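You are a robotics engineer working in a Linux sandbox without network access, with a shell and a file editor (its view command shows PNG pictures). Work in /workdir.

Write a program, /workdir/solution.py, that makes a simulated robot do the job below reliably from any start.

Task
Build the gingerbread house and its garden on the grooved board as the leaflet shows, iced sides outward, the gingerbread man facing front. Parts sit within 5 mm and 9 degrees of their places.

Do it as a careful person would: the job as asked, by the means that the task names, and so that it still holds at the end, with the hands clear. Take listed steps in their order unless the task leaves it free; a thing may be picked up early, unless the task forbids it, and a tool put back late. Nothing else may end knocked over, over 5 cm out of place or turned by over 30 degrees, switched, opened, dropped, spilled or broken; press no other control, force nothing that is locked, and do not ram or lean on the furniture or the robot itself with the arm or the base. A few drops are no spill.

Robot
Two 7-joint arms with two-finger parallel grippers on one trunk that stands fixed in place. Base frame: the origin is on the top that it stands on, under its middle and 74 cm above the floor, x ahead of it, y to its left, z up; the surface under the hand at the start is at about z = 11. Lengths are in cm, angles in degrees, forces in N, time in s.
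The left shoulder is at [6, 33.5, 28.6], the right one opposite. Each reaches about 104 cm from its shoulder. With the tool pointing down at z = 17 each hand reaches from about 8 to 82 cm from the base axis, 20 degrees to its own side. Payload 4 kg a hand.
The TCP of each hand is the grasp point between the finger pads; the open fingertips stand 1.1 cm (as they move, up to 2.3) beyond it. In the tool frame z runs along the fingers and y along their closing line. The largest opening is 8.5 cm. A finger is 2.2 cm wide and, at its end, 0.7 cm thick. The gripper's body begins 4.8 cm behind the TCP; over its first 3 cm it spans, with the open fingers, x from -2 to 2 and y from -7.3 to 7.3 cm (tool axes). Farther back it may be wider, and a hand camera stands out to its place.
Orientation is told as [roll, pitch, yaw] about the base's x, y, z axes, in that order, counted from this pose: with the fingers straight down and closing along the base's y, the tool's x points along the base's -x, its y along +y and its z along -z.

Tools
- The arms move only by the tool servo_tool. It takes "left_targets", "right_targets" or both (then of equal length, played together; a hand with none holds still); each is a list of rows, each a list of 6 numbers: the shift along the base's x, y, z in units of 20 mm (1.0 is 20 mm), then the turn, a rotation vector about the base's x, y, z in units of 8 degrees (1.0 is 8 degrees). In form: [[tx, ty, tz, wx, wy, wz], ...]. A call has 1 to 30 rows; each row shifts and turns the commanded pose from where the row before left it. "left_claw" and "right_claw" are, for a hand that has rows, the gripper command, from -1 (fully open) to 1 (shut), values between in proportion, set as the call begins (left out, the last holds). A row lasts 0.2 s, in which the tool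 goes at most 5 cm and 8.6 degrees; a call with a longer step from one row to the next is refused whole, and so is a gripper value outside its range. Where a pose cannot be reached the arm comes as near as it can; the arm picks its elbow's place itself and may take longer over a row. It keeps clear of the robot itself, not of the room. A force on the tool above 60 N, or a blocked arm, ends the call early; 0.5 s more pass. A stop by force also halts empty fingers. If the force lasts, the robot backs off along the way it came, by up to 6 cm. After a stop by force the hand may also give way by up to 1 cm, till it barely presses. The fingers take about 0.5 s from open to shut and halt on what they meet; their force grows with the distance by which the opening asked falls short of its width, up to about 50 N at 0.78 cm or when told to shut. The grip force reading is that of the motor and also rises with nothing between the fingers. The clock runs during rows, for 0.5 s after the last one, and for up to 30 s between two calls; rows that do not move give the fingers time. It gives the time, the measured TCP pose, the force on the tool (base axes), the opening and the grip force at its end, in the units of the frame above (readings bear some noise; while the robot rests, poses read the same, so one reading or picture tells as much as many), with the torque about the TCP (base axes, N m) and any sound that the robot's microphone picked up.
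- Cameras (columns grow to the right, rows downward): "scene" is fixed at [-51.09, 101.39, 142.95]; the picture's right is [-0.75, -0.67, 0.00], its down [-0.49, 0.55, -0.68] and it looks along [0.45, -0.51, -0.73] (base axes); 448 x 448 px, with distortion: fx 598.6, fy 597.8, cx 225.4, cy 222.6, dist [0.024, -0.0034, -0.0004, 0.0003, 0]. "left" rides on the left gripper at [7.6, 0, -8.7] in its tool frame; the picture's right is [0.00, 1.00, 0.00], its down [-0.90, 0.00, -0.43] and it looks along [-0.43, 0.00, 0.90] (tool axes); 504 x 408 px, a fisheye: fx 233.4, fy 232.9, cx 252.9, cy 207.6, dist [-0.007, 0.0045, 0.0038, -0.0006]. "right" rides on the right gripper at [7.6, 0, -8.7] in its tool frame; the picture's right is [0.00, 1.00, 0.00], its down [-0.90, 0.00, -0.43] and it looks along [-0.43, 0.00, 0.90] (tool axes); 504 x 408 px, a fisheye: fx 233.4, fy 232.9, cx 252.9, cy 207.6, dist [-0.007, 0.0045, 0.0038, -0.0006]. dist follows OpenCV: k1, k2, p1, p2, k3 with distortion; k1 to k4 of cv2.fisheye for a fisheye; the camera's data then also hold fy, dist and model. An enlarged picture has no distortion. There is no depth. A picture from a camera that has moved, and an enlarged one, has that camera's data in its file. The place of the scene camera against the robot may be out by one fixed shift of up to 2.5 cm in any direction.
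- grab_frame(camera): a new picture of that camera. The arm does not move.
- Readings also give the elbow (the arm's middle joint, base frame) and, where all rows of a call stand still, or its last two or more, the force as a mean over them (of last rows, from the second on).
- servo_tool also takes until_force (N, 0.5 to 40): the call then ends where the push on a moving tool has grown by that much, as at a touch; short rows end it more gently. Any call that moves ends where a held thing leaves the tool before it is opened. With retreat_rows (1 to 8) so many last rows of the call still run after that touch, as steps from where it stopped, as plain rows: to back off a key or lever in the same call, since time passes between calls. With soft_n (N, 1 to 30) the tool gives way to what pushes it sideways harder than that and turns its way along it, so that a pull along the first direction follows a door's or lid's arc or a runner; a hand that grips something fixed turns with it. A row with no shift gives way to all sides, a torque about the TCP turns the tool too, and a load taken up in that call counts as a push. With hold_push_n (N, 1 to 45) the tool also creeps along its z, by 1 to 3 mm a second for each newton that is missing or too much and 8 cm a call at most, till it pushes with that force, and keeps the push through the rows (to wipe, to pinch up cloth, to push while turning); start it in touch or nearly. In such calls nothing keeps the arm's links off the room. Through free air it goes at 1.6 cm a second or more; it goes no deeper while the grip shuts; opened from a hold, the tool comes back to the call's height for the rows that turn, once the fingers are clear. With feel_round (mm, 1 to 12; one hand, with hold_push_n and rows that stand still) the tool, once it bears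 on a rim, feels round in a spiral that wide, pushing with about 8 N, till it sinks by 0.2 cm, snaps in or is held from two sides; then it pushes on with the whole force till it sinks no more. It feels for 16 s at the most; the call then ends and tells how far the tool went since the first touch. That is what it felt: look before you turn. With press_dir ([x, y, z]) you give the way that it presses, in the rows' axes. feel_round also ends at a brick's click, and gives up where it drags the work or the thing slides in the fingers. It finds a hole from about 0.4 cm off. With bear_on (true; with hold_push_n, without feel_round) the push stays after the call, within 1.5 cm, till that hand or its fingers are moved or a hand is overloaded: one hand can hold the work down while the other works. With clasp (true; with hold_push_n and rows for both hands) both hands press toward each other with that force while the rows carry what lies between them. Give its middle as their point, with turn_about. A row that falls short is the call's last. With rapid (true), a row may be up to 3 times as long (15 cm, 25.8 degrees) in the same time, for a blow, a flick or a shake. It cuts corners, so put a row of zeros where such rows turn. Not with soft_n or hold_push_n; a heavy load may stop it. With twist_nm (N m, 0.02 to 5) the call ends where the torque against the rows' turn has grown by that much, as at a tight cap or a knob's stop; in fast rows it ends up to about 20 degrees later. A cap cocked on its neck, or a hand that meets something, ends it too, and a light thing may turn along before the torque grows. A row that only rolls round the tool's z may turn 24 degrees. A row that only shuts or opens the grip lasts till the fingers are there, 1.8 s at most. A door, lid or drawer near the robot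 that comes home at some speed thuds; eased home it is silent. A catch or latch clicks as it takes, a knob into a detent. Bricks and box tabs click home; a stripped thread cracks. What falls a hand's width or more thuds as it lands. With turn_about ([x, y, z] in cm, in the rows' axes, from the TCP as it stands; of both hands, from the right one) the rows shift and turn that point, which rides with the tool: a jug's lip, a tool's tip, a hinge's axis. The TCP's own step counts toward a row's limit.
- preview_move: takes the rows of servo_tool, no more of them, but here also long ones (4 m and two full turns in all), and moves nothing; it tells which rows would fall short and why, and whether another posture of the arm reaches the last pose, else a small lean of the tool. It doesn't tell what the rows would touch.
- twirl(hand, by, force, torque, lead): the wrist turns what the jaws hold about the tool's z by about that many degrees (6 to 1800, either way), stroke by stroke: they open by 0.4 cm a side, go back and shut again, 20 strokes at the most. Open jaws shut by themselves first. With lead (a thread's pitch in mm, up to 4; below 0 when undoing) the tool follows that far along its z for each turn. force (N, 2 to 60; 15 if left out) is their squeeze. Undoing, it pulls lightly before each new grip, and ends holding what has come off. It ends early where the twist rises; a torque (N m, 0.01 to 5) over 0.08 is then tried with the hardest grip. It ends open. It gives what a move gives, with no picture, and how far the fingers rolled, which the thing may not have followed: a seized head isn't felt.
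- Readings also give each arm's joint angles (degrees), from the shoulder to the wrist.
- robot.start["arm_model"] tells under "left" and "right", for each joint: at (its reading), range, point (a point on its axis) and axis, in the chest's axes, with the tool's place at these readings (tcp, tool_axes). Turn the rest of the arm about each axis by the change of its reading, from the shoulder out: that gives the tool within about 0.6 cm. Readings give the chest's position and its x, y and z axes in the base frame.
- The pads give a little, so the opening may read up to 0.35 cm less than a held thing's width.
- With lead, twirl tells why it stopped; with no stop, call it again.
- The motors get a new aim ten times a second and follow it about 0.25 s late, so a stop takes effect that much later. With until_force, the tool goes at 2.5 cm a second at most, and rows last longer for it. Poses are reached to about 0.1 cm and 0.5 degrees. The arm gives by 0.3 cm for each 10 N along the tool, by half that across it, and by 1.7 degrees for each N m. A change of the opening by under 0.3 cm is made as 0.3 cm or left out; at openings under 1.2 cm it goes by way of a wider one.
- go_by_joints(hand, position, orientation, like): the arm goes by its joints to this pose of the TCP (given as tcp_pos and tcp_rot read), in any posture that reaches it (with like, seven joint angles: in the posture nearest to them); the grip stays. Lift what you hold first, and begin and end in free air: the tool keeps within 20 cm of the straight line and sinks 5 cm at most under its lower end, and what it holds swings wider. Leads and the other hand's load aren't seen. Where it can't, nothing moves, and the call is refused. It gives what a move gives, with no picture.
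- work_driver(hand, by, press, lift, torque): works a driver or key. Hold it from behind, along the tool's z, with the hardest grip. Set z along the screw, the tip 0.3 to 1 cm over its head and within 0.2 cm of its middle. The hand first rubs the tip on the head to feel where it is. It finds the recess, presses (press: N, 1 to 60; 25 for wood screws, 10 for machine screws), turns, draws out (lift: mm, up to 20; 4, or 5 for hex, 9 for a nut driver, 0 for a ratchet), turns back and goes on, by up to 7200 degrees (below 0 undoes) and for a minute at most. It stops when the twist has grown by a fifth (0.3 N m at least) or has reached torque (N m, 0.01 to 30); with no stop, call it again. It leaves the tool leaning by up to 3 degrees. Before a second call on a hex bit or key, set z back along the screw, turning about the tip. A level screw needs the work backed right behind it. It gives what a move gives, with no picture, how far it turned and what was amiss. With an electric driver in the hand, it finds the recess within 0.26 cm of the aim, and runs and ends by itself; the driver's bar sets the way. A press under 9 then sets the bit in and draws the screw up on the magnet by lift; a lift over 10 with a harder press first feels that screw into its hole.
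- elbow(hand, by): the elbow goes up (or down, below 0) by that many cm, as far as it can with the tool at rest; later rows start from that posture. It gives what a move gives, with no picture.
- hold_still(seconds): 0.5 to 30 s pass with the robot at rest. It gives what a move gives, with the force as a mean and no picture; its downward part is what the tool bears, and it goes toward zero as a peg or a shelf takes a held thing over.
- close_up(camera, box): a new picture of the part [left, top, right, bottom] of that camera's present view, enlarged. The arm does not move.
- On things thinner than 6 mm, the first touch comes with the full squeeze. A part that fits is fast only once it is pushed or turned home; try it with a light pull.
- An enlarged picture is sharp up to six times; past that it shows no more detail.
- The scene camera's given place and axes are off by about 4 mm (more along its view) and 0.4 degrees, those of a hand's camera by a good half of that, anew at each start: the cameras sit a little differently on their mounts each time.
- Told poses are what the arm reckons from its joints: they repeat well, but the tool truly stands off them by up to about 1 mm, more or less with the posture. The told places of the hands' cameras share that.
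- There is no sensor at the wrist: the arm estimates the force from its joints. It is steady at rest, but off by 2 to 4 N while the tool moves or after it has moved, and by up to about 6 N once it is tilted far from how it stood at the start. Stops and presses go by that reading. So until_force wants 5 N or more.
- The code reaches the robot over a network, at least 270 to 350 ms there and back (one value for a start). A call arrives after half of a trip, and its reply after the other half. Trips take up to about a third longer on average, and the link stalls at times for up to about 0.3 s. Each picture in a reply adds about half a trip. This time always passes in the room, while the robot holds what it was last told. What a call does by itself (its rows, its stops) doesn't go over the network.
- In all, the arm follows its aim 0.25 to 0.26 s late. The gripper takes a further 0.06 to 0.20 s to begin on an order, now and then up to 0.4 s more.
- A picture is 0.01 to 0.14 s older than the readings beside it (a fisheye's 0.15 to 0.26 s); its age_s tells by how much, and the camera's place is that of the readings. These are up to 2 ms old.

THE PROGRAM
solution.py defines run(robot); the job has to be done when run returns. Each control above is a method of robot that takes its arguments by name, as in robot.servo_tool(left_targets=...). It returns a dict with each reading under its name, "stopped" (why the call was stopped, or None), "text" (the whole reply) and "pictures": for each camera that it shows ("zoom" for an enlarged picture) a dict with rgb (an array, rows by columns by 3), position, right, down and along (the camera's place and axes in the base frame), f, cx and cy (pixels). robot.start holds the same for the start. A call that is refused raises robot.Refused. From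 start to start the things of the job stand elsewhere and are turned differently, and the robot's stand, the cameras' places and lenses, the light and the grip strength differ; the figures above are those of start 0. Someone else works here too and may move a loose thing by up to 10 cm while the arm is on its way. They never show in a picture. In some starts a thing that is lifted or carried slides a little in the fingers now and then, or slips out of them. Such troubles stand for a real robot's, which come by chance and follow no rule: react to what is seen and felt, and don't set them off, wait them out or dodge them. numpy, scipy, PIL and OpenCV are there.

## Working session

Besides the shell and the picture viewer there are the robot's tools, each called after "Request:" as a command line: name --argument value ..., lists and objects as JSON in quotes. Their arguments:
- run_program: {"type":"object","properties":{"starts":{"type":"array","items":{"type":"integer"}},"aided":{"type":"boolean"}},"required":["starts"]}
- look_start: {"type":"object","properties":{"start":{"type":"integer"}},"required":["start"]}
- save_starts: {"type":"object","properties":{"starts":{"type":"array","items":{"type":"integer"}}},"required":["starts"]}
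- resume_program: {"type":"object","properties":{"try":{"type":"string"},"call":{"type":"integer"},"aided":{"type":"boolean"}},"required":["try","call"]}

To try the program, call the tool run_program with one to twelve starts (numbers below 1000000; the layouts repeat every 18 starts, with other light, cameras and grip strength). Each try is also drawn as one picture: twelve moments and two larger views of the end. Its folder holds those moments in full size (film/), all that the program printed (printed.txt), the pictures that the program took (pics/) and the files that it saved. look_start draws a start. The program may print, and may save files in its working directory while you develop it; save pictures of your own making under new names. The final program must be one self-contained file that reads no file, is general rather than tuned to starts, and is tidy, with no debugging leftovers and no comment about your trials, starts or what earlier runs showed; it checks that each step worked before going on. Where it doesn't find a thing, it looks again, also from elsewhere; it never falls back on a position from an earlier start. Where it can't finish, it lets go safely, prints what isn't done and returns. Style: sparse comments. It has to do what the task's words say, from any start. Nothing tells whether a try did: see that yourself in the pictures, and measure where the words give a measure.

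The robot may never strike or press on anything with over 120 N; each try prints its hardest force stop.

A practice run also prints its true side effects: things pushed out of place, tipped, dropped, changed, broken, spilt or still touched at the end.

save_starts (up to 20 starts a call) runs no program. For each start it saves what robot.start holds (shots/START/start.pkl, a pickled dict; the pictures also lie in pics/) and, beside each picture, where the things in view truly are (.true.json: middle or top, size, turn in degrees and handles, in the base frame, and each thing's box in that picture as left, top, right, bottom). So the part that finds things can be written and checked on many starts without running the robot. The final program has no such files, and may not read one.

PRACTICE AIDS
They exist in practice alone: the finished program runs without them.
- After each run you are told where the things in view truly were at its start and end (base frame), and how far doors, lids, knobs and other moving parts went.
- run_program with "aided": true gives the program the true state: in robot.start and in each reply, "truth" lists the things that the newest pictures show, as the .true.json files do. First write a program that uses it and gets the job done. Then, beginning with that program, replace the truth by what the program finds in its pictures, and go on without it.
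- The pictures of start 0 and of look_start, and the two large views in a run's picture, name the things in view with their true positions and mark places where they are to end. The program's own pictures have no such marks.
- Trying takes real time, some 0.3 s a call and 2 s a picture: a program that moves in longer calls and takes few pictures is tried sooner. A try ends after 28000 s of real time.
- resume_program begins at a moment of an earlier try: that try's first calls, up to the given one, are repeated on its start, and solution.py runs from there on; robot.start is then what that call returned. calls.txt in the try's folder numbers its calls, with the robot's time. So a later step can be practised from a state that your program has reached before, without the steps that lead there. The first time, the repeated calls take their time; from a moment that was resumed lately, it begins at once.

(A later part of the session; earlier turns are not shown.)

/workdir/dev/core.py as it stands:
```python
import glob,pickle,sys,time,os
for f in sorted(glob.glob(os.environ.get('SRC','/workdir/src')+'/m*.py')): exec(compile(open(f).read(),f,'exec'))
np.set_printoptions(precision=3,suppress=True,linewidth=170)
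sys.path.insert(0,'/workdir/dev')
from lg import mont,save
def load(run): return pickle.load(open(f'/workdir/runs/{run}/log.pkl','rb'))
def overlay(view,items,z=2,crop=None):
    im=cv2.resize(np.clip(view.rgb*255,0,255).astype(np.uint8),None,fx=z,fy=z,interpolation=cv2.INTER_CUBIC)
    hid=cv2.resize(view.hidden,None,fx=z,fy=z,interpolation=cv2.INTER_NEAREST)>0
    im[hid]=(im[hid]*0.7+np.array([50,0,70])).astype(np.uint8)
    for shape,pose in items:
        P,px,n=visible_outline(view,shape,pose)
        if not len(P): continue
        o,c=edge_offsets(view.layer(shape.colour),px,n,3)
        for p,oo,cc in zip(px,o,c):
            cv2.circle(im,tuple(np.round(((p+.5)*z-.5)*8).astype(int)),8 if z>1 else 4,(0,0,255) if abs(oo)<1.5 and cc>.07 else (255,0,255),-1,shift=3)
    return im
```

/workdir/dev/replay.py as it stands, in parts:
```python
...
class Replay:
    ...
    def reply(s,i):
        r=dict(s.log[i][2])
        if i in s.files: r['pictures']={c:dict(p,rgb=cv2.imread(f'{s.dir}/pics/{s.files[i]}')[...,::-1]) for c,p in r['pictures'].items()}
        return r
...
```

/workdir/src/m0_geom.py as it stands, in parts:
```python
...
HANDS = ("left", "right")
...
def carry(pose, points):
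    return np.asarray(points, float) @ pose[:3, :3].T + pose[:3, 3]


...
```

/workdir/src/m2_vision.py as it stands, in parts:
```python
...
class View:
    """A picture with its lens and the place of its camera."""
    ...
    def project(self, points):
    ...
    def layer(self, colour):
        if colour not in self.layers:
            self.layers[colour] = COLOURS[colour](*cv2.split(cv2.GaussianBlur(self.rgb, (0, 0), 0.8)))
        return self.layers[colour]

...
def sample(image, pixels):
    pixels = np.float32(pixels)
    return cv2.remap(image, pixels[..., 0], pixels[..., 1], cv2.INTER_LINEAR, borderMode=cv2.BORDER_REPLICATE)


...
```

```bash
cd /workdir; ls dev runs; cat dev/wrap.py dev/mk.sh dev/pn.py dev/s5.py; cat dev/f.sh
```

```text
dev:
a.png
b.png
base.py
c.png
cmp.py
core.py
e1.py
e2.py
e3.py
f.sh
g1.py
g2.py
g3.py
g4.py
g5.py
kin.py
layouts.json
lg.py
m_left0.png
m_left1.png
m_right0.png
m_right1.png
m_scene0.png
m_scene1.png
mk.sh
mont.py
old013
old014
old019
old020
old021
pn.py
pp.py
r1.py
r2.py
r3.py
rect.py
replay.py
s1.py
s2.py
s3.py
s4.py
s5.py
scenes.pkl
survey.py
t.py
t1.py
t10.py
t2.py
t3.py
t4.py
t5.py
t6.py
t7.py
t8.py
t9.py
u1.py
u2.py
u3.py
u4.py
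u5.py
u6.py
u7.py
u8.py
u9.py
v1.py
v2.py
v3.py
v4.py
vw.py
w1.py
w2.py
w3.py
w4.py
w5.py
wrap.py
x1.py
x2.py
x3.py
x4.py
x5.py
x6.py
y1.py
y2.py
y3.py
y4.py

runs:
002_start1
003_start11
004_start11
005_start11
006_start11
007_start0
007_start1
007_start14
007_start15
007_start6
007_start7
008_start11
008_start12
008_start17
008_start5
009_start11
009_start17
010_start0
010_start1
010_start10
010_start11
010_start2
010_start3
010_start4
010_start5
010_start6
010_start7
010_start8
010_start9
011_start12
011_start13
011_start14
011_start15
011_start16
011_start17
012_start0
012_start11
012_start3
013_start0
013_start10
013_start11
013_start16
013_start2
013_start3
013_start5
013_start8
014_start0
014_start1
014_start11
014_start12
014_start16
014_start17
014_start2
014_start3
014_start8
014_start9
015_start1
015_start12
015_start16
015_start2
015_start3
015_start9
016_start1
016_start12
016_start16
016_start2
016_start3
016_start5
016_start9
017_start14
018_start3
019_start1
019_start14
019_start17
019_start7
020_start18
020_start20
020_start21
020_start22
020_start23
020_start24
020_start25
020_start26
020_start27
020_start31
020_start32
020_start34
021_start19
021_start28
021_start29
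021_start30
021_start33
021_start35
021_start36
021_start40
021_start42
021_start43
021_start44
021_start50


# ================= development wrapper
import pickle as _pk, time as _tm, traceback as _tb
LIMIT = 99
_log, _notes, _snaps, _B = [], [], [], [None]
class _Done(Exception): pass
class _Rec:
    def __init__(s, robot): s._r, s.start, s.Refused = robot, robot.start, robot.Refused
    def __getattr__(s, name):
        def call(**k):
            try: r = getattr(s._r, name)(**k)
            except s._r.Refused as e:
                _log.append((name, k, dict(refused=str(e)))); raise
            q = dict(r); q['pictures'] = {c: {a: b for a, b in p.items() if a != 'rgb'} for c, p in r.get('pictures', {}).items()}
            _log.append((name, k, q)); return r
        return call
def _f(v, n=2): return '(' + ' '.join(f'{x:.{n}f}' for x in np.ravel(v)) + ')'
def _d(a, b):
    d = difference(a, b); return _f(d[:3]) + _f(np.degrees(d[3:]), 1)
def _truth(shape, pose):
    for n, k, r in _log[::-1]:
        if r.get('truth'):
            c = carry(pose, shape.middle); t = min(r['truth'], key=lambda t: np.linalg.norm(c - t['centre']))
            return f" T {t['name'][:9]}{_f(_B[0].scene.board[:3,:3].T @ (t['centre'] - c), 2)} y{wrap(t['yaw']-heading(pose)):.0f} t{t['tilt']}" if np.linalg.norm(c - t['centre']) < 3 else ''
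    return ''
def _force(h): return _f(next(r for n, k, r in _log[::-1] if h + '_wrist_force' in r)[h + '_wrist_force'], 1)
def report(tag, *a):
    b = _B[0]; rig = b.rig; s = ''
    if tag == 'plan':
        p = a[0]; s = f"== {p.part.kind} {p.hand} g{_f(p.grasp.pose[:3,3],1)} z{_f(p.grasp.pose[:3,2])} at {_f(p.part.pose[:2,3],0)} to {_f((inverse(b.scene.board)@p.target)[:2,3],1)} j{_f(rig.joints[p.hand],0)}"
    elif tag in ('again', 'near'): s = _d(a[1], a[0].pose) + _truth(a[0].shape, a[0].pose)
    elif tag == 'sighted': s = f"{a[2].found}/{a[2].expected}"
    elif tag == 'grip': s = f"{rig.opening[a[0]]:.2f} {rig.squeeze[a[0]]:.1f}N F{_force(a[0])} {rig.stopped or ''}"
    elif tag == 'register': s = f"{a[0]} {a[2].found}/{a[2].expected} {_d(b.scene.board, a[2].pose)}"
    elif tag in ('inspect', 'hover', 'probe', 'released', 'verify'):
        p, views, seen, ref = a[:4]
        if tag == 'released': p = Plan('left', p, None, None, None); s = p.part.kind[:7] + ' '
        s += f"{seen.found}/{seen.expected} {_d(ref, seen.pose)} sd{_f(np.sqrt(np.diag(seen.covariance))[:3])}{_truth(p.part.shape, seen.pose)}" + (f" g{rig.opening[p.hand]:.2f}/{rig.squeeze[p.hand]:.1f}" if p.grasp else '')
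        if tag == 'hover': s += f" L{a[4].found}"
        if tag == 'probe': s += f" RISE {a[4]:.2f} dF {a[5]:.1f}"
    elif tag == 'felt': s = f'{a[0]} {a[1]:.1f}' + (' MISS' if a[1] > 2.3 else '')
    elif tag == 'steer':
        p, goal, held = a; s = _d(goal @ held, rig.tools[p.hand] @ held) + f" F{_force(p.hand)} {rig.stopped or ''}"
    else: s = ' '.join(map(str, a))
    if _log and _log[-1][2].get('heard'): s += f" HEARD {_log[-1][2]['heard']}"
    t = next((r['time_s'] for n, k, r in _log[::-1] if 'time_s' in r), 0)
    _notes.append(f'{len(_log)} {t:.0f}s {tag} {s}')
    if HOOK: HOOK(tag, *a)
HOOK = None
_init, _fetch, _run = Builder.__init__, Builder.choose, run
def _init2(s, robot): _B[0] = s; _init(s, robot)
def _fetch2(s, kind):
    sc = s.scene
    if sum(p.place is not None for p in sc.parts) >= LIMIT: raise _Done()
    _snaps.append(dict(call=len(_log), board=sc.board, leaflet=sc.leaflet, racks=dict(sc.racks), mounts=s.rig.mounts, kind=kind,
        parts=[(p.kind, p.pose, p.home, None if p.place is None else [x is p.place for x in PLACES[p.kind]].index(True)) for p in sc.parts]))
    return _fetch(s, kind)
Builder.__init__, Builder.choose = _init2, _fetch2
INJECT, _tried, _off, _insert, _hover = [], set(), [None], Builder.feel_in, Planner.hover
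def _insert2(s):
    key = round(s.rig.robot.start['left_tcp_pos'][0], 2)
    if key in INJECT and s.plan.place.probes and id(s.plan.place) not in _tried:
        rng = np.random.default_rng(len(_tried) + int(key * 100)); _tried.add(id(s.plan.place))
        d = np.zeros(3); d[1 if s.plan.part.kind in ('wall', 'plain gable', 'doorway gable') or rng.random() < .6 else 0] = rng.choice([-1, 1]) * rng.choice([.15, .2, .3])
        report('inject', d); _off[0] = s.plan.target[:3, :3] @ d
    try: return _insert(s)
    finally: _off[0] = None
def _hover2(s, *a): return _hover(s, *a) if _off[0] is None else shift(*_off[0]) @ _hover(s, *a)
Builder.feel_in, Planner.hover = _insert2, _hover2
SKIP = ()
_complete = Builder.complete
def _complete2(s, kind):
    if kind in SKIP: return
    return _complete(s, kind)
Builder.complete = _complete2
def run(robot):
    try: _run(_Rec(robot))
    except _Done: pass
    except Exception: print(_tb.format_exc()[-700:])
    finally:
        print('placed', sum(p.place is not None for p in _B[0].scene.parts))
        if type(robot).__name__ != 'Replay':
            _pk.dump(dict(log=_log, snaps=_snaps, start={k: ({c: {a: b for a, b in p.items() if a != 'rgb'} for c, p in v.items()} if k == 'pictures' else v) for k, v in robot.start.items()}), open('log.pkl', 'wb'))
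            open('notes.txt', 'w').write('\n'.join(_notes) + '\n')
#!/bin/bash
cd /workdir; cat src/m*.py dev/wrap.py > solution.py; [ -n "$1" ] && echo "$1" >> solution.py; python3 -m py_compile solution.py && echo built; date
# near pictures with the tool's mid-plane drawn: pn.py run call...
from replay import *
R=Replay(sys.argv[1]); ims=[]; names=[]; mounts=R.snaps[0]['mounts']
for c in map(int,sys.argv[2:]):
    (h,p),=R.reply(c-1)['pictures'].items(); v=View(p,mounts[h]); z=5; x0,y0,x1,y1=178,90,328,290
    im=cv2.resize(p['rgb'][y0:y1,x0:x1],None,fx=z,fy=z,interpolation=cv2.INTER_CUBIC).copy()
    for x,zz in [(1.1,s) for s in np.arange(-1,9,.5)]+[(s,6.85) for s in np.arange(-4,4,.5)]:
        q=(v.project(carry(v.tool,(x,0,zz)))+.5-(x0,y0))*z-.5; cv2.circle(im,tuple(np.round(q*8).astype(int)),12,(0,0,255),-1,shift=3)
    ims.append(im); names.append(str(c)); print(h,difference(MOUNT,mounts[h])*[1,1,1,57.3,57.3,57.3])
save('dev/a.png',mont(ims,2,names))
import sys,re,glob,collections
res=collections.defaultdict(list)
for f in sorted(sum((glob.glob(f'runs/{r}*/notes.txt') for r in sys.argv[1:]),[])):
    kind=None; first=True
    for l in open(f):
        w=l.split()+["","",""]
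        if w[2]=='plan':
            kind=w[4]; first=True; z=list(map(float,re.search(r' z\(([^)]*)\)',l).group(1).split())); lean=round(__import__('math').degrees(__import__('math').acos(min(1,-z[2]))))
        if w[2]=='grip' and first:
            first=False; res[kind].append((f[5:8]+'_'+f.split('start')[1].split('/')[0],float(w[3]),float(w[4][:-1]),lean,'stopped' in l,'HEARD' in l,re.search(r'F\([^)]*\)',l).group(0)))
for k,v in res.items():
    print(k,len(v))
    if k in('chimney',): print('  ',' '.join(f"{r}:{o}/{g}N/l{le}{'S' if s else ''}{'H' if h else ''}" for r,o,g,le,s,h,F in v))
    else:
        c=collections.Counter((o,round(g)) for r,o,g,le,s,h,F in v); print('  ',' '.join(f'{o}/{g}N x{n}' for (o,g),n in sorted(c.items())))
        print('   odd:',' '.join(f"{r}:{o}/{g}N/l{le}{'S' if s else ''}{'H' if h else ''}{F}" for r,o,g,le,s,h,F in v if g>6 or g<2 or h))
f () 
{ 
    sed -E 's/ sd\([^)]*\)//; s/-0\.00/0.00/g; s/([ (-])0\.([0-9])/\1.\2/g; s/ j\(.*//' | cut -d' ' -f1,3- | cut -c1-130
}
```

```bash
cd /workdir; cat dev/replay.py dev/t.py dev/pp.py
```

```text
import core
from core import *
import json,os
exec(compile(open(os.environ.get('SRC','/workdir/dev')+'/wrap.py').read(),'wrap','exec'),core.__dict__)
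def rundir(run): return glob.glob(f'/workdir/runs/{run}' if '_' in run and run[0].isdigit() and 'start' in run else f'/workdir/runs/{run}*')[0]
class Stop(Exception): pass
class Replay:
    replay=True
    class Refused(Exception): pass
    def __init__(s,run,until=10**9):
        s.dir=rundir(run); d=pickle.load(open(s.dir+'/log.pkl','rb')); s.log,s.snaps,s.start=d['log'],d['snaps'],d['start']; s.i=0; s.until=until
        files=sorted(f for f in os.listdir(s.dir+'/pics') if f.endswith('png') and not f.startswith('000')); files.sort(key=lambda f:int(f.split('_')[0]))
        s.files={}; k=0
        for i,(n,_,r) in enumerate(s.log):
            if n in('grab_frame','close_up') and 'refused' not in r: s.files[i]=files[k]; k+=1
        for c,p in s.start['pictures'].items(): p['rgb']=cv2.imread(f'{s.dir}/pics/000_{c}.png')[...,::-1]
    def reply(s,i):
        r=dict(s.log[i][2])
        if i in s.files: r['pictures']={c:dict(p,rgb=cv2.imread(f'{s.dir}/pics/{s.files[i]}')[...,::-1]) for c,p in r['pictures'].items()}
        return r
    def __getattr__(s,name):
        def call(**k):
            if s.i>=min(len(s.log),s.until): raise core._Done()
            if s.log[s.i][0]!=name: print('diverged at',s.i,name,s.log[s.i][0]); raise core._Done()
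            s.i+=1; r=s.reply(s.i-1)
            if 'refused' in r: raise s.Refused(r['refused'])
            return r
        return call
def play(run,hook=None,until=10**9):
    core._log.clear(); core._notes.clear(); core._tried.clear(); core.HOOK=hook; core.INJECT=[49.18, 51.7, 53.72, 53.67] if run.startswith('014') else []; core.run(Replay(run,until)); return list(core._notes)
if __name__=='__main__':
    # replay.py run tags calls_from calls_to
    run,tags=sys.argv[1],sys.argv[2].split(','); lo,hi=int(sys.argv[3]),int(sys.argv[4]); ims=[]; names=[]
    def hook(tag,*a):
        if tag in tags and len(core._log)>=lo and (not os.environ.get('K') or getattr(a[0],'part',a[0]).kind in os.environ['K'].split(',')) and len(ims)<16:
            if tag=='register': items=[(a[1],BOARD,a[2].pose)]
            else: items=[(v,getattr(a[0],'part',a[0]).shape,a[2].pose) for v in a[1]]
            for v,sh,pose in items:
                im=overlay(v,[(sh,pose)],2); px=v.project(carry(pose,sh.corners))*2; c=(px.min(0)+px.max(0))/2; h=min(np.ptp(px,axis=0).max()/2+25,400)
                im=cv2.getRectSubPix(im,(int(2*h),int(2*h)),tuple(map(float,c))); ims.append(cv2.resize(im,(400,400),interpolation=cv2.INTER_AREA)); names.append(f'{len(core._log)} {tag}')
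    n=play(run,hook,hi)
    if len(sys.argv)>5: print('\n'.join(x for x in n if int(x.split()[0])>=lo))
    if ims: save('dev/a.png',mont(ims,4,names))
# print calls: t.py run from to
from core import *
d=load(sys.argv[1]); lo,hi=int(sys.argv[2]),int(sys.argv[3]); full=len(sys.argv)>4
for i,(n,k,r) in enumerate(d['log'],1):
    if lo<=i<=hi:
        ks={a:(len(b) if isinstance(b,list) and 'targets' in a else (round((1-b)/2*8.5,2) if 'claw' in a else b)) for a,b in k.items()}
        print(i,n,ks)
        if full: print('    ',r.get('text',r))
        elif 'left_opening' in r:
            for h in HANDS:
                if h+'_targets' in k or k.get('hand')==h: print('    ',h,r[h+'_tcp_pos'],r[h+'_tcp_rot'],'o',r[h+'_opening'],'g',r[h+'_gripper_force'],'F',r[h+'_wrist_force'],r['stopped'] or '',r.get('heard') or '')
        elif 'refused' in r: print('    ',r)
# montage of the pictures of calls: pp.py run call call ... [crop x0,y0,x1,y1]
from replay import *
R=Replay(sys.argv[1]); ims=[]; names=[]; crop=os.environ.get('C')
for c in map(int,sys.argv[2:]):
    im=list(R.reply(c-1)['pictures'].values())[0]['rgb']
    if crop: x0,y0,x1,y1=map(int,crop.split(',')); im=im[y0:y1,x0:x1]
    ims.append(cv2.resize(im,None,fx=750/im.shape[1],fy=750/im.shape[1],interpolation=cv2.INTER_CUBIC)); names.append(str(c))
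save('dev/a.png',mont(ims,2,names))
```

```bash
cd /workdir; python3 dev/pn.py 021_start42 377 379; python3 dev/t.py 021_start42 374 383
```

```text
left [ 0.088  0.356 -0.145  0.027 -0.248  0.032]
left [ 0.088  0.356 -0.145  0.027 -0.248  0.032]
374 close_up {'camera': 'left', 'box': [175, 7, 364, 196]}
375 close_up {'camera': 'right', 'box': [135, 19, 367, 251]}
376 servo_tool {'left_targets': 14, 'right_targets': 14, 'left_claw': 0.0, 'right_claw': 8.5}
     left [39.03, -9.77, 31.5] [0.1, -15.0, -90.3] o 0.0 g 39.8 F [0.8, -0.7, -0.1]  
     right [40.7, -42.87, 42.6] [0.0, -0.1, 165.2] o 8.52 g 0.1 F [1.1, 0.2, -1.7]  
377 grab_frame {'camera': 'left'}
378 servo_tool {'left_targets': 13, 'left_claw': 2.0}
     left [18.56, -30.62, 9.09] [0.1, -15.2, -89.9] o 2.01 g 0.1 F [1.1, 0.8, -0.4]  
379 grab_frame {'camera': 'left'}
380 servo_tool {'left_targets': 5}
     left [18.61, -31.72, 4.7] [0.1, -15.2, -89.9] o 2.01 g 0.0 F [0.9, 1.5, 0.0]  
381 servo_tool {'left_targets': 2, 'left_claw': 0.62}
     left [18.69, -31.8, 4.74] [0.0, -15.2, -89.8] o 0.8 g 32.1 F [0.0, 1.4, -0.5]  crash
382 servo_tool {'left_targets': 4}
     left [18.71, -31.73, 7.25] [0.0, -15.2, -89.8] o 0.8 g 32.0 F [0.1, -0.5, -1.7]  
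383 servo_tool {'left_targets': 18}
     left [16.85, -0.51, 24.38] [-0.1, -0.1, 180.0] o 0.8 g 32.2 F [1.1, -0.4, 1.7]  
```

View /workdir/dev/a.png

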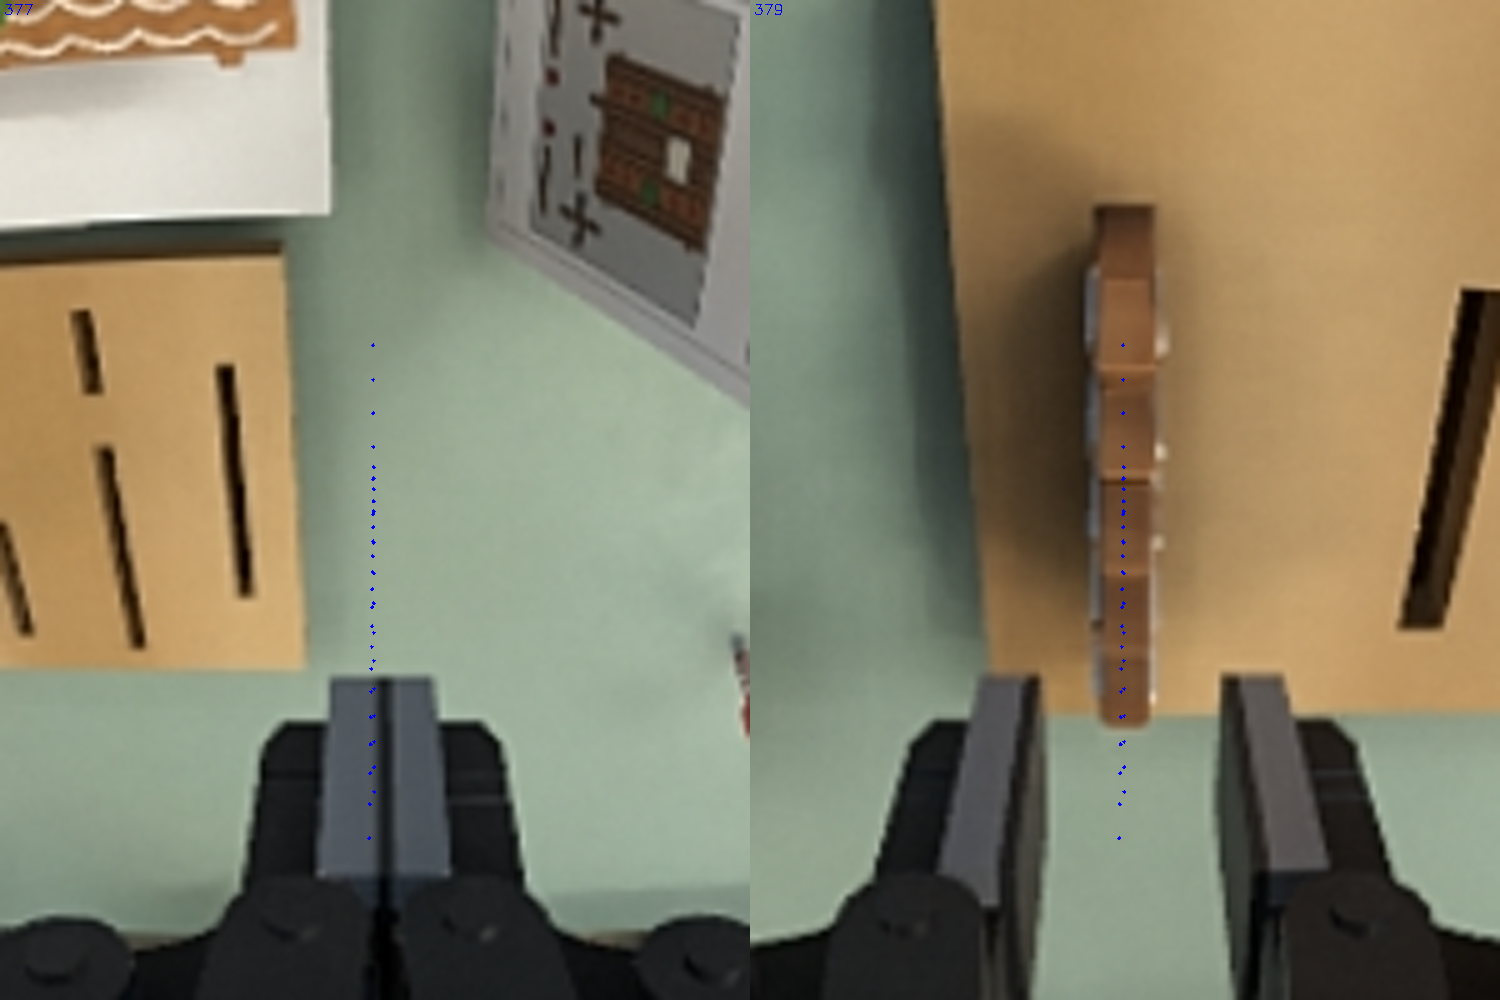

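```bash
cd /workdir; source dev/f.sh; awk '$1>=374 && $1<=384' runs/021_start42/notes.txt | cut -c1-200; cat > dev/s6.py <<'EOF'
from replay import *
R=Replay(sys.argv[1])
for i in range(int(sys.argv[2]),int(sys.argv[3])):
    n,k,r=R.log[i-1]
    for h in HANDS:
        if h+'_targets' in k: print(i,h,np.round(np.sum(k[h+'_targets'],0)*[2,2,2,8,8,8],3), r[h+'_tcp_pos'], r[h+'_joint angles'])
    for c,p in r.get('pictures',{}).items():
        v=View(dict(p,rgb=np.zeros((408,504,3)))); print(i,c,v.tool[:3,3].round(3))
EOF
python3 dev/s6.py 021_start42 376 383
```

```text
375 685s register left 214/214 (0.07 0.03 0.05)(0.0 0.1 -0.0)
375 685s register right 251/251 (0.03 -0.21 -0.06)(0.1 -0.0 -0.1)
375 685s released fence 74/78 (0.05 0.02 -0.10)(0.3 -1.8 -1.4) sd(0.07 0.06 0.11) T biscuit f(0.10 -0.09 0.10) y1 t0
375 685s plan == fence left g(1.2 0.0 4.4) z(0.26 0.00 -0.97) at (18 -30) to (-8.5 -10.8) j(6 -7 6 119 -33 82 -63)
377 698s again (0.31 0.17 -0.00)(0.0 0.0 0.2) T biscuit f(-0.13 -0.11 0.00) y0 t0
379 702s sighted 57/58
379 702s near (-0.03 0.07 -0.00)(-0.0 -0.0 -0.0) T biscuit f(-0.10 -0.17 0.00) y0 t0
381 706s grip 0.80 32.1N F(0.0 1.4 -0.5)  HEARD crash
376 left [ 14.671 -26.067  -1.667  21.481  -5.507  15.566] [39.03, -9.77, 31.5] [38.4, 24.6, -12.5, 76.2, -4.8, 68.4, -137.7]
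376 right [ 18.578 -42.334  17.58   -0.062  -0.028 -14.96 ] [40.7, -42.87, 42.6] [11.5, 6.6, 32.4, 78.5, -3.5, 96.0, 5.6]
377 left [39.098 -9.791 31.481]
378 left [-20.438 -20.909 -22.414   0.      0.019   0.202] [18.56, -30.62, 9.09] [78.7, 47.6, 2.8, 77.3, -8.2, 40.5, -161.7]
379 left [ 18.619 -30.64    9.074]
380 left [ 0.076 -1.139 -4.344  0.037  0.035 -0.035] [18.61, -31.72, 4.7] [78.8, 52.5, 2.8, 76.1, -9.0, 36.9, -161.1]
381 left [0. 0. 0. 0. 0. 0.] [18.69, -31.8, 4.74] [78.7, 52.6, 2.7, 75.9, -9.0, 37.0, -161.0]
382 left [ 0.013 -0.013  2.513  0.039  0.022 -0.03 ] [18.71, -31.73, 7.25] [78.9, 50.4, 3.2, 75.3, -9.0, 39.9, -161.2]
```

```bash
cd /workdir; cat > dev/s7.py <<'EOF'
from replay import *
def seam(view):
    ys=np.arange(-0.6,0.601,0.02)
    grid=np.stack(np.meshgrid(1.1,ys,np.arange(-0.4,2.0,0.1),indexing='ij'),-1)[0]
    profile=sample(view.layer('white'),view.project(carry(view.tool,grid))).mean(1)
    dip=profile[:-20]+profile[20:]-2*profile[10:-10]
    w=np.maximum(dip-0.5*dip.max(),0)
    return (w@ys[10:-10])/w.sum(), dip.max(), profile.mean()
res=[]
for run in sorted(os.listdir('runs')):
    if run[:3] not in sys.argv[1:]: continue
    R=Replay(run); mounts=R.snaps[0]['mounts']; out={h:[] for h in HANDS}
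    for i,(n,k,r) in enumerate(R.log):
        if n=='grab_frame':
            h=k['camera']; prev=next(q for _,_,q in R.log[i::-1] if h+'_opening' in q)
            if prev[h+'_opening']<0.1 and len(out[h])<6: out[h].append(seam(View(R.reply(i)['pictures'][h],mounts[h])))
    print(run,' | '.join(f"{h} {np.mean([o[0] for o in v]):+.3f} sd {np.std([o[0] for o in v]):.3f} dip {min(o[1] for o in v):.2f}" for h,v in out.items()))
    res+=[np.mean([o[0] for o in v]) for v in out.values()]
print(np.mean(res),np.std(res))
EOF
python3 dev/s7.py 020 021
```

```text
020_start18 left +0.119 sd 0.011 dip 0.24 | right -0.073 sd 0.015 dip 0.35
020_start20 left +0.013 sd 0.016 dip 0.32 | right -0.059 sd 0.013 dip 0.30
020_start21 left +0.010 sd 0.011 dip 0.27 | right -0.063 sd 0.013 dip 0.30
020_start22 left +0.003 sd 0.014 dip 0.25 | right +0.034 sd 0.015 dip 0.33
020_start23 left +0.060 sd 0.017 dip 0.26 | right -0.032 sd 0.012 dip 0.25
020_start24 left +0.121 sd 0.011 dip 0.29 | right -0.050 sd 0.013 dip 0.28
020_start25 left +0.137 sd 0.017 dip 0.35 | right +0.013 sd 0.014 dip 0.28
020_start26 left -0.003 sd 0.015 dip 0.22 | right -0.084 sd 0.010 dip 0.22
020_start27 left +0.049 sd 0.010 dip 0.29 | right -0.048 sd 0.012 dip 0.31
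020_start31 left +0.091 sd 0.011 dip 0.25 | right +0.073 sd 0.012 dip 0.27
020_start32 left +0.076 sd 0.009 dip 0.26 | right -0.087 sd 0.013 dip 0.31
020_start34 left +0.134 sd 0.016 dip 0.22 | right -0.101 sd 0.016 dip 0.41
021_start19 left -0.027 sd 0.011 dip 0.31 | right -0.068 sd 0.012 dip 0.24
021_start28 left +0.137 sd 0.007 dip 0.31 | right -0.066 sd 0.012 dip 0.25
021_start29 left +0.136 sd 0.016 dip 0.24 | right -0.065 sd 0.009 dip 0.33
021_start30 left +0.087 sd 0.012 dip 0.25 | right -0.067 sd 0.012 dip 0.29
021_start33 left +0.091 sd 0.012 dip 0.19 | right -0.028 sd 0.015 dip 0.32
021_start35 left +0.129 sd 0.007 dip 0.26 | right -0.039 sd 0.013 dip 0.38
021_start36 left +0.082 sd 0.013 dip 0.25 | right -0.036 sd 0.011 dip 0.36
021_start40 left +0.030 sd 0.017 dip 0.28 | right +0.006 sd 0.013 dip 0.34
021_start42 left +0.111 sd 0.012 dip 0.26 | right -0.003 sd 0.015 dip 0.28
021_start43 left +0.105 sd 0.001 dip 0.37 | right +0.001 sd 0.014 dip 0.27
021_start44 left +0.043 sd 0.016 dip 0.28 | right -0.076 sd 0.012 dip 0.22
021_start50 left +0.105 sd 0.013 dip 0.30 | right -0.003 sd 0.014 dip 0.28
0.019210535954514427 0.07357712864005136
```

```bash
cd /workdir; python3 dev/s5.py 019 020 021; python3 dev/t.py 021_start43 210 220; awk '$1>=205 && $1<=222' runs/021_start43/notes.txt | cut -c1-200
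```

```text
plain 28
   0.67/2N x1 0.67/3N x4 0.67/4N x4 0.68/2N x1 0.68/3N x10 0.68/4N x4 0.69/3N x3 0.69/4N x1
   odd: 
wall 56
   0.67/2N x1 0.67/3N x13 0.67/4N x4 0.68/2N x2 0.68/3N x25 0.68/4N x3 0.69/2N x1 0.69/3N x6 0.69/4N x1
   odd: 
doorway 41
   0.67/3N x4 0.67/4N x5 0.68/3N x16 0.68/4N x9 0.69/3N x3 0.69/4N x1 0.72/4N x3
   odd: 
door 28
   0.67/3N x1 0.67/4N x3 0.67/5N x2 0.68/3N x1 0.68/4N x8 0.69/4N x2 0.7/3N x1 0.71/4N x1 0.71/5N x1 0.72/4N x5 0.73/4N x2 0.73/5N x1
   odd: 
roof 60
   2.07/3N x3 2.07/4N x8 2.08/3N x5 2.08/4N x8 2.09/3N x4 2.09/4N x6 2.11/3N x1 2.11/4N x3 2.12/3N x2 2.12/4N x12 2.12/5N x1 2.13/3N x4 2.13/4N x3
   odd: 
chimney 28
   019_1:3.96/1.0N/l14 019_14:2.75/4.4N/l0 019_17:3.96/2.9N/l0 019_7:2.81/4.4N/l30 020_18:2.75/3.8N/l0 020_20:2.77/2.6N/l0 020_21:2.76/1.7N/l0 020_23:2.75/4.4N/l0 020_24:4.0/3.4N/l45 020_25:2.81/6.1N/l34 020_25:2.76/5.1N/l0 020_26:2.76/2.3N/l0 020_27:2.75/4.6N/l0 020_31:2.77/4.0N/l0 020_32:2.76/4.9N/l0 020_34:2.76/2.5N/l0 021_19:3.95/0.8N/l14 021_28:2.75/3.7N/l14 021_29:2.8/3.9N/l30 021_30:2.76/3.4N/l0 021_33:2.76/4.5N/l0 021_35:3.99/2.7N/l0 021_36:2.76/3.9N/l0 021_40:2.75/5.1N/l0 021_42:4.0/0.6N/l45 021_43:2.65/0.0N/l34SH 021_44:2.8/4.9N/l0 021_50:2.75/4.0N/l0
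lower 54
   0.67/3N x6 0.67/4N x10 0.67/5N x2 0.68/3N x8 0.68/4N x21 0.69/3N x3 0.69/4N x3 0.72/4N x1
   odd: 
upper 58
   0.67/2N x1 0.67/3N x15 0.67/4N x3 0.68/3N x25 0.68/4N x8 0.69/3N x4 0.69/4N x2
   odd: 
man 27
   1.99/5N x1 2.0/5N x3 2.03/5N x4 2.03/6N x2 2.04/4N x1 2.04/5N x7 2.04/6N x4 2.05/4N x1 2.05/5N x4
   odd: 021_44:2.04/6.2N/l0F(1.3 0.5 -0.3)
fence 83
   0.59/0N x5 0.59/1N x11 0.59/2N x1 0.65/1N x3 0.65/2N x3 0.67/3N x4 0.67/4N x7 0.67/5N x2 0.68/3N x3 0.68/4N x13 0.69/4N x3 0.69/5N x1 0.71/4N x3 0.72/3N x2 0.72/4N x7 0.72/5N x4 0.73/3N x1 0.73/4N x3 0.73/5N x1 0.8/32N x1 7.2/2N x1 7.2/3N x2 7.2/4N x1 7.21/0N x1
   odd: 021_42:0.8/32.1N/l14HF(0.0 1.4 -0.5) 021_42:0.65/1.3N/l14F(-2.8 0.3 2.5) 021_42:0.65/1.9N/l8F(-2.3 0.2 2.8) 021_42:0.59/1.4N/l8F(-2.7 0.7 1.5) 021_42:0.59/1.3N/l22F(-1.6 1.3 3.9) 021_42:0.59/1.0N/l8F(-0.5 0.4 3.2) 021_42:0.59/0.1N/l8F(1.6 0.6 0.8) 021_42:0.59/1.2N/l14F(-2.9 1.0 3.2) 021_42:0.59/1.1N/l14F(-1.3 -1.7 2.6) 021_42:0.59/1.0N/l14F(-1.2 0.5 3.2) 021_42:0.59/1.0N/l14F(-3.1 1.8 2.6) 021_42:0.65/1.2N/l14F(-1.1 0.5 2.5) 021_42:0.59/1.3N/l14F(-1.6 0.5 2.0) 021_42:0.59/1.6N/l8F(-1.6 -0.1 1.8) 021_42:0.65/1.7N/l22F(-2.7 -1.1 1.9) 021_42:0.59/0.8N/l8F(-1.7 0.9 3.0) 021_42:0.59/0.2N/l14F(0.5 0.4 1.4) 021_42:0.59/0.1N/l8F(1.1 1.5 -0.1) 021_42:0.59/0.5N/l8F(1.0 -0.7 2.0) 021_42:0.59/0.0N/l8F(0.0 0.5 0.4) 021_42:0.59/1.1N/l8F(1.9 0.6 2.1) 021_42:0.65/1.3N/l22F(-1.5 -1.0 0.9) 021_42:0.59/0.9N/l14F(-1.9 -0.1 2.8) 021_50:7.21/0.3N/l37F(0.3 1.4 -0.7)
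post 56
   1.63/4N x9 1.63/5N x3 1.64/3N x1 1.64/4N x2 1.64/5N x8 1.64/6N x1 1.65/4N x4 1.65/5N x2 1.66/4N x2 1.66/5N x2 1.67/4N x8 1.68/4N x7 1.68/5N x4 1.68/6N x2 1.69/4N x1
   odd: 
210 go_by_joints {'hand': 'left', 'position': [42.0, 19.0, 38.0], 'orientation': [0.0, -1.2722218725854067e-14, 180.0], 'like': [22.015492138077757, 9.757276537714946, 0.0, 82.26819273356872, -2.6319089393673225e-15, 87.97453072871633, -22.01549213807775]}
     left [41.97, 18.99, 37.99] [0.0, -0.1, 179.9] o 2.97 g 0.0 F [-1.1, -0.8, -0.3]  
211 go_by_joints {'hand': 'right', 'position': [42.0, -19.0, 38.0], 'orientation': [0.0, -1.2722218725854067e-14, 180.0], 'like': [22.01105328965246, 10.12523719641683, 0.0, 81.81593548260297, -2.6312705896568303e-15, 88.05882732098023, -22.011053289652466]}
     right [42.07, -18.92, 38.0] [0.3, 0.1, 179.9] o 8.51 g 0.1 F [0.4, -2.8, -0.1]  
212 servo_tool {'left_targets': 18, 'right_targets': 18, 'right_claw': 0.0, 'left_claw': 8.5}
     left [22.99, 9.6, 33.2] [0.0, -34.7, -116.9] o 8.49 g 0.0 F [-0.5, 0.7, 0.3]  
     right [8.74, -45.11, 17.94] [-0.4, -34.1, 64.7] o 0.0 g 35.9 F [0.4, -0.1, 0.0]  
213 grab_frame {'camera': 'right'}
214 servo_tool {'right_targets': 5, 'right_claw': 4.1}
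     right [3.36, -45.15, 9.0] [-0.4, -34.1, 64.8] o 4.12 g 0.1 F [-0.3, -0.2, -1.2]  
215 grab_frame {'camera': 'right'}
216 servo_tool {'right_targets': 5}
     right [4.52, -42.74, 5.31] [-0.3, -34.1, 64.7] o 4.12 g 0.0 F [-1.6, -1.2, 0.6]  
217 servo_tool {'right_targets': 2, 'right_claw': 2.67}
     right [4.54, -42.78, 5.22] [-0.3, -34.0, 64.7] o 2.65 g 0.0 F [0.0, -1.5, -0.9] stopped in row 2 (right hand): the held thing left the tool; the commanded pose is now the measured one crash
218 servo_tool {'right_targets': 3}
     right [4.54, -42.77, 5.22] [-0.3, -34.0, 64.7] o 2.65 g 0.2 F [0.0, -1.4, -0.9]  
219 servo_tool {'right_targets': 1, 'right_claw': 4.1}
     right [4.54, -42.78, 5.22] [-0.3, -34.0, 64.7] o 4.16 g 0.1 F [0.0, -1.5, -0.9]  
220 servo_tool {'right_targets': 2, 'right_claw': 2.65}
     right [4.54, -42.78, 5.22] [-0.3, -34.0, 64.7] o 2.65 g 0.0 F [0.0, -1.4, -0.9]  
207 383s register left 339/339 (0.11 -0.16 -0.09)(-0.0 -0.1 0.0)
208 383s released roof 103/108 (-0.03 0.02 -0.13)(0.2 0.1 0.3) sd(0.07 0.02 0.09) T roof pane(0.18 -0.09 0.18) y0 t40
211 400s plan == chimney right g(-1.1 0.0 5.2) z(0.56 0.00 -0.83) at (5 -42) to (40.1 23.6) j(22 10 1 82 0 88 -21)
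213 405s sighted 53/57
213 405s again (0.01 -0.07 -0.00)(0.0 0.0 0.0)
215 408s sighted 39/41
215 408s near (0.10 -0.02 0.00)(0.0 0.0 0.0)
217 412s grip 2.65 0.0N F(0.0 -1.5 -0.9) stopped in row 2 (right hand): the held thing left the tool; the commanded pose is now the measured one HEARD crash
218 414s grip 2.65 0.2N F(0.0 -1.4 -0.9) 
220 417s grip 2.65 0.0N F(0.0 -1.4 -0.9) 
222 420s grip 2.55 0.0N F(0.0 -1.4 -1.0) 
```

```bash
cd /workdir; source dev/f.sh; awk '$1<=125' runs/021_start40/notes.txt | grep -v register | f; grep "released plain" runs/021_start40/notes.txt | f
```

```text
11 plan == plain gable right g(.0 -.0 11.7) z(.00 .00 -1.00) at (44 -17) to (.0 10.1)
13 again (-.03 -.06 .00)(.0 .0 -.1) T plain gab(-.01 -.01 .03) y-0 t0
15 sighted 169/184
15 near (.02 .04 .00)(.0 -.0 -.0) T plain gab(-.04 -.05 .03) y-0 t0
17 grip .67 3.8N F(1.6 .0 1.1) 
22 inspect 211/249 (.05 -.04 -.14)(-.1 .1 .1) T plain gab(-.16 -.07 -.04) y-0 t1 g0.67/3.8
25 hover 185/228 (-.09 -.01 .03)(-.1 .1 .2) T plain gab(-.11 -.04 .11) y-1 t1 g0.67/3.5 L186
26 steer (-.02 .00 -.01)(.1 -.0 -.0) F(1.7 .2 .0) 
27 steer (-.04 .01 .00)(.1 .1 -.0) F(3.0 .6 .8) 
27 felt (.0, .0) .8
28 steer (-.08 .00 -.04)(.1 .1 .1) F(.1 .4 -.8) 
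28 felt (.0, .0) -.8
29 steer (.10 -.07 -.07)(-.3 -.1 -.0) F(2.4 .8 -.4) 
29 felt (.0, .0) -.4
30 steer (.11 -.05 .02)(-.3 -.1 -.0) F(1.4 .8 .6) 
30 felt (.0, .0) .6
31 steer (.05 .01 -.02)(-.1 -.2 .1) F(1.7 .9 .1) 
31 felt (.0, .0) .1
33 probe 131/159 (-.23 -.01 -.10)(-.1 1.1 .1) T plain gab(-.23 -.05 .11) y-1 t1 g0.67/3.3 RISE -.10 dF .1
34 steer (.03 .06 .06)(.2 .1 -.0) F(.8 .9 -.4) 
39 released plain g 211/238 (-.02 .11 -.11)(.7 -.3 .2) T plain gab(-.15 -.03 .14) y-1 t0
39 plan == wall right g(.0 -.0 7.4) z(.00 .00 -1.00) at (39 -20) to (5.2 4.5)
41 again (.01 .01 .00)(.0 .0 .0) T window wa(-.04 -.03 -.01) y-0 t0
43 sighted 74/104
43 near (.02 .04 .00)(.0 .0 -.0) T window wa(-.07 -.06 -.01) y-0 t0
45 grip .67 3.0N F(1.4 .7 .6) 
49 inspect 156/210 (.02 -.08 -.04)(-.2 .2 .1) T window wa(-.22 -.09 -.03) y-0 t0 g0.67/3.1
52 hover 136/159 (-.03 .00 .06)(-.1 -.1 .0) T window wa(-.25 -.03 .04) y0 t0 g0.67/3.0 L137
53 steer (-.05 .00 .01)(-.0 .1 .1) F(.6 -.8 -.7) 
55 hover 91/123 (-.03 .02 .07)(-.0 .3 .1) T window wa(-.13 -.09 -.09) y0 t1 g0.67/3.2 L89
56 steer (.01 .05 .01)(.3 .1 .2) F(-.2 .6 1.4) 
57 steer (-.02 -.03 -.03)(.2 .1 .2) F(.5 .8 .7) 
57 felt (.0, .0) -.7
58 steer (.03 .00 .04)(.1 -.1 -.2) F(1.6 .1 .9) 
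58 felt (.0, .0) -.5
59 steer (.02 .02 -.01)(.1 -.1 -.2) F(2.2 -1.3 .7) 
59 felt (.0, .0) -.7
61 probe 59/65 (-.19 .05 .03)(.0 .7 .0) T window wa(-.10 -.08 .07) y-0 t0 g0.67/3.1 RISE .03 dF -.7
62 steer (.04 .01 .01)(.1 -.1 -.2) F(2.2 -1.2 .7) 
66 released wall 142/142 (.08 -.05 -.10)(-.7 -.1 .3) T window wa(-.20 -.04 .09) y-1 t0
66 plan == wall left g(-1.3 .0 8.0) z(.26 .00 -.97) at (38 41) to (-5.2 4.5)
68 again (.16 .05 .00)(.0 .0 .0) T window wa(-.42 .01 -.01) y-0 t0
70 sighted 46/88
70 near (.00 .07 .00)(-.1 .0 .1) T window wa(-.42 -.06 -.01) y-0 t0
72 grip .67 3.2N F(.7 -.3 .3) 
77 inspect 179/191 (-.25 -.01 -.11)(-.1 -.3 -.1) T window wa(-.10 .02 -.03) y0 t15 g0.67/3.8
80 hover 79/105 (-.07 -.02 .19)(-.0 .4 .0) T window wa(-.14 -.12 -.10) y1 t0 g0.67/3.2 L80
81 steer (.04 -.02 -.02)(-.0 .1 .0) F(.1 -.3 -.1) 
83 hover 75/99 (.03 .01 .01)(-.0 .0 .0) T window wa(-.09 -.04 -.04) y0 t0 g0.67/2.8 L78
84 steer (.00 .07 .04)(.0 .1 .1) F(.7 -.1 .2) 
85 steer (-.06 .04 .03)(-.1 .1 .0) F(.3 -.2 -.8) 
85 felt (.0, .0) -1.0
86 steer (-.04 .02 .00)(-.1 .1 .0) F(-.6 -1.0 -.2) 
86 felt (.0, .0) -.4
87 steer (-.07 .00 .02)(-.1 .1 .0) F(.8 -1.5 .2) 
87 felt (.0, .0) .0
89 probe 49/49 (.09 .06 -.16)(.0 -.9 -.0) T window wa(-.23 -.02 .13) y-1 t1 g0.67/3.2 RISE -.16 dF .0
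90 steer (-.03 .00 .01)(-.1 .1 .1) F(1.0 .7 .9) 
94 released wall 139/139 (-.08 .05 -.10)(.0 .0 .1) T window wa(-.15 -.07 .09) y-1 t0
94 plan == doorway gable left g(.0 -.0 11.7) z(.00 .00 -1.00) at (43 38) to (.0 -1.1)
96 again (-.18 -.14 .00)(.0 .0 .1) T doorway g(-.23 .14 .02) y-0 t0
98 sighted 181/194
98 near (.04 .05 .00)(-.1 .0 -.1) T doorway g(-.27 .09 .03) y-0 t0
100 grip .67 3.5N F(.2 -1.2 .8) 
104 inspect 236/268 (-.19 -.01 -.14)(.1 -.3 -.0) T doorway g(-.18 .03 -.01) y0 t0 g0.67/3.3
107 hover 110/144 (.03 .06 .07)(.1 -.1 -.0) T doorway g(-.22 -.06 .00) y1 t0 g0.67/4.0 L110
108 steer (.03 .10 .00)(.1 -.1 .1) F(.1 -.9 -.6) 
110 hover 125/144 (.01 -.03 -.05)(-.0 -.0 -.0) T doorway g(-.20 .02 .05) y1 t0 g0.67/3.7 L130
111 steer (-.05 .04 -.03)(.1 .3 .0) F(1.3 -1.1 1.0) 
112 steer (-.03 .03 .00)(-.0 .3 .0) F(-.8 -1.1 .2) 
112 felt (.0, .0) -.8
113 steer (.08 .02 .04)(.1 -.2 .0) F(.2 -.8 -.7) 
113 felt (.0, .0) -1.7
114 steer (-.04 -.01 -.05)(-.1 -.1 .1) F(1.7 -.7 .4) 
114 felt (.0, .0) -.6
115 steer (.00 .02 -.05)(-.1 -.2 .1) F(1.2 -.7 1.1) 
115 felt (.0, .0) .1
116 steer (-.09 .03 .01)(.1 .3 .0) F(.3 .0 -.9) 
116 felt (.0, .0) -1.9
118 probe 93/103 (.01 .02 -.19)(.1 -.8 -.1) T doorway g(-.17 -.02 .19) y1 t1 g0.67/3.4 RISE -.19 dF -1.9
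119 steer (-.07 .01 .04)(.1 .4 .0) F(.3 .0 -.9) 
124 released doorway 162/170 (.04 .02 -.13)(.2 -.1 -.0) T doorway g(-.13 -.08 .15) y-0 t0
124 plan == door left g(.4 -.0 5.6) z(.00 .00 -1.00) at (38 31) to (-2.2 -3.4)
39 released plain g 211/238 (-.02 .11 -.11)(.7 -.3 .2) T plain gab(-.15 -.03 .14) y-1 t0
442 released plain g 21/25 (.11 .12 .10)(2.2 -.9 1.6) T plain gab(-.09 .32 -.06) y-2 t4
```

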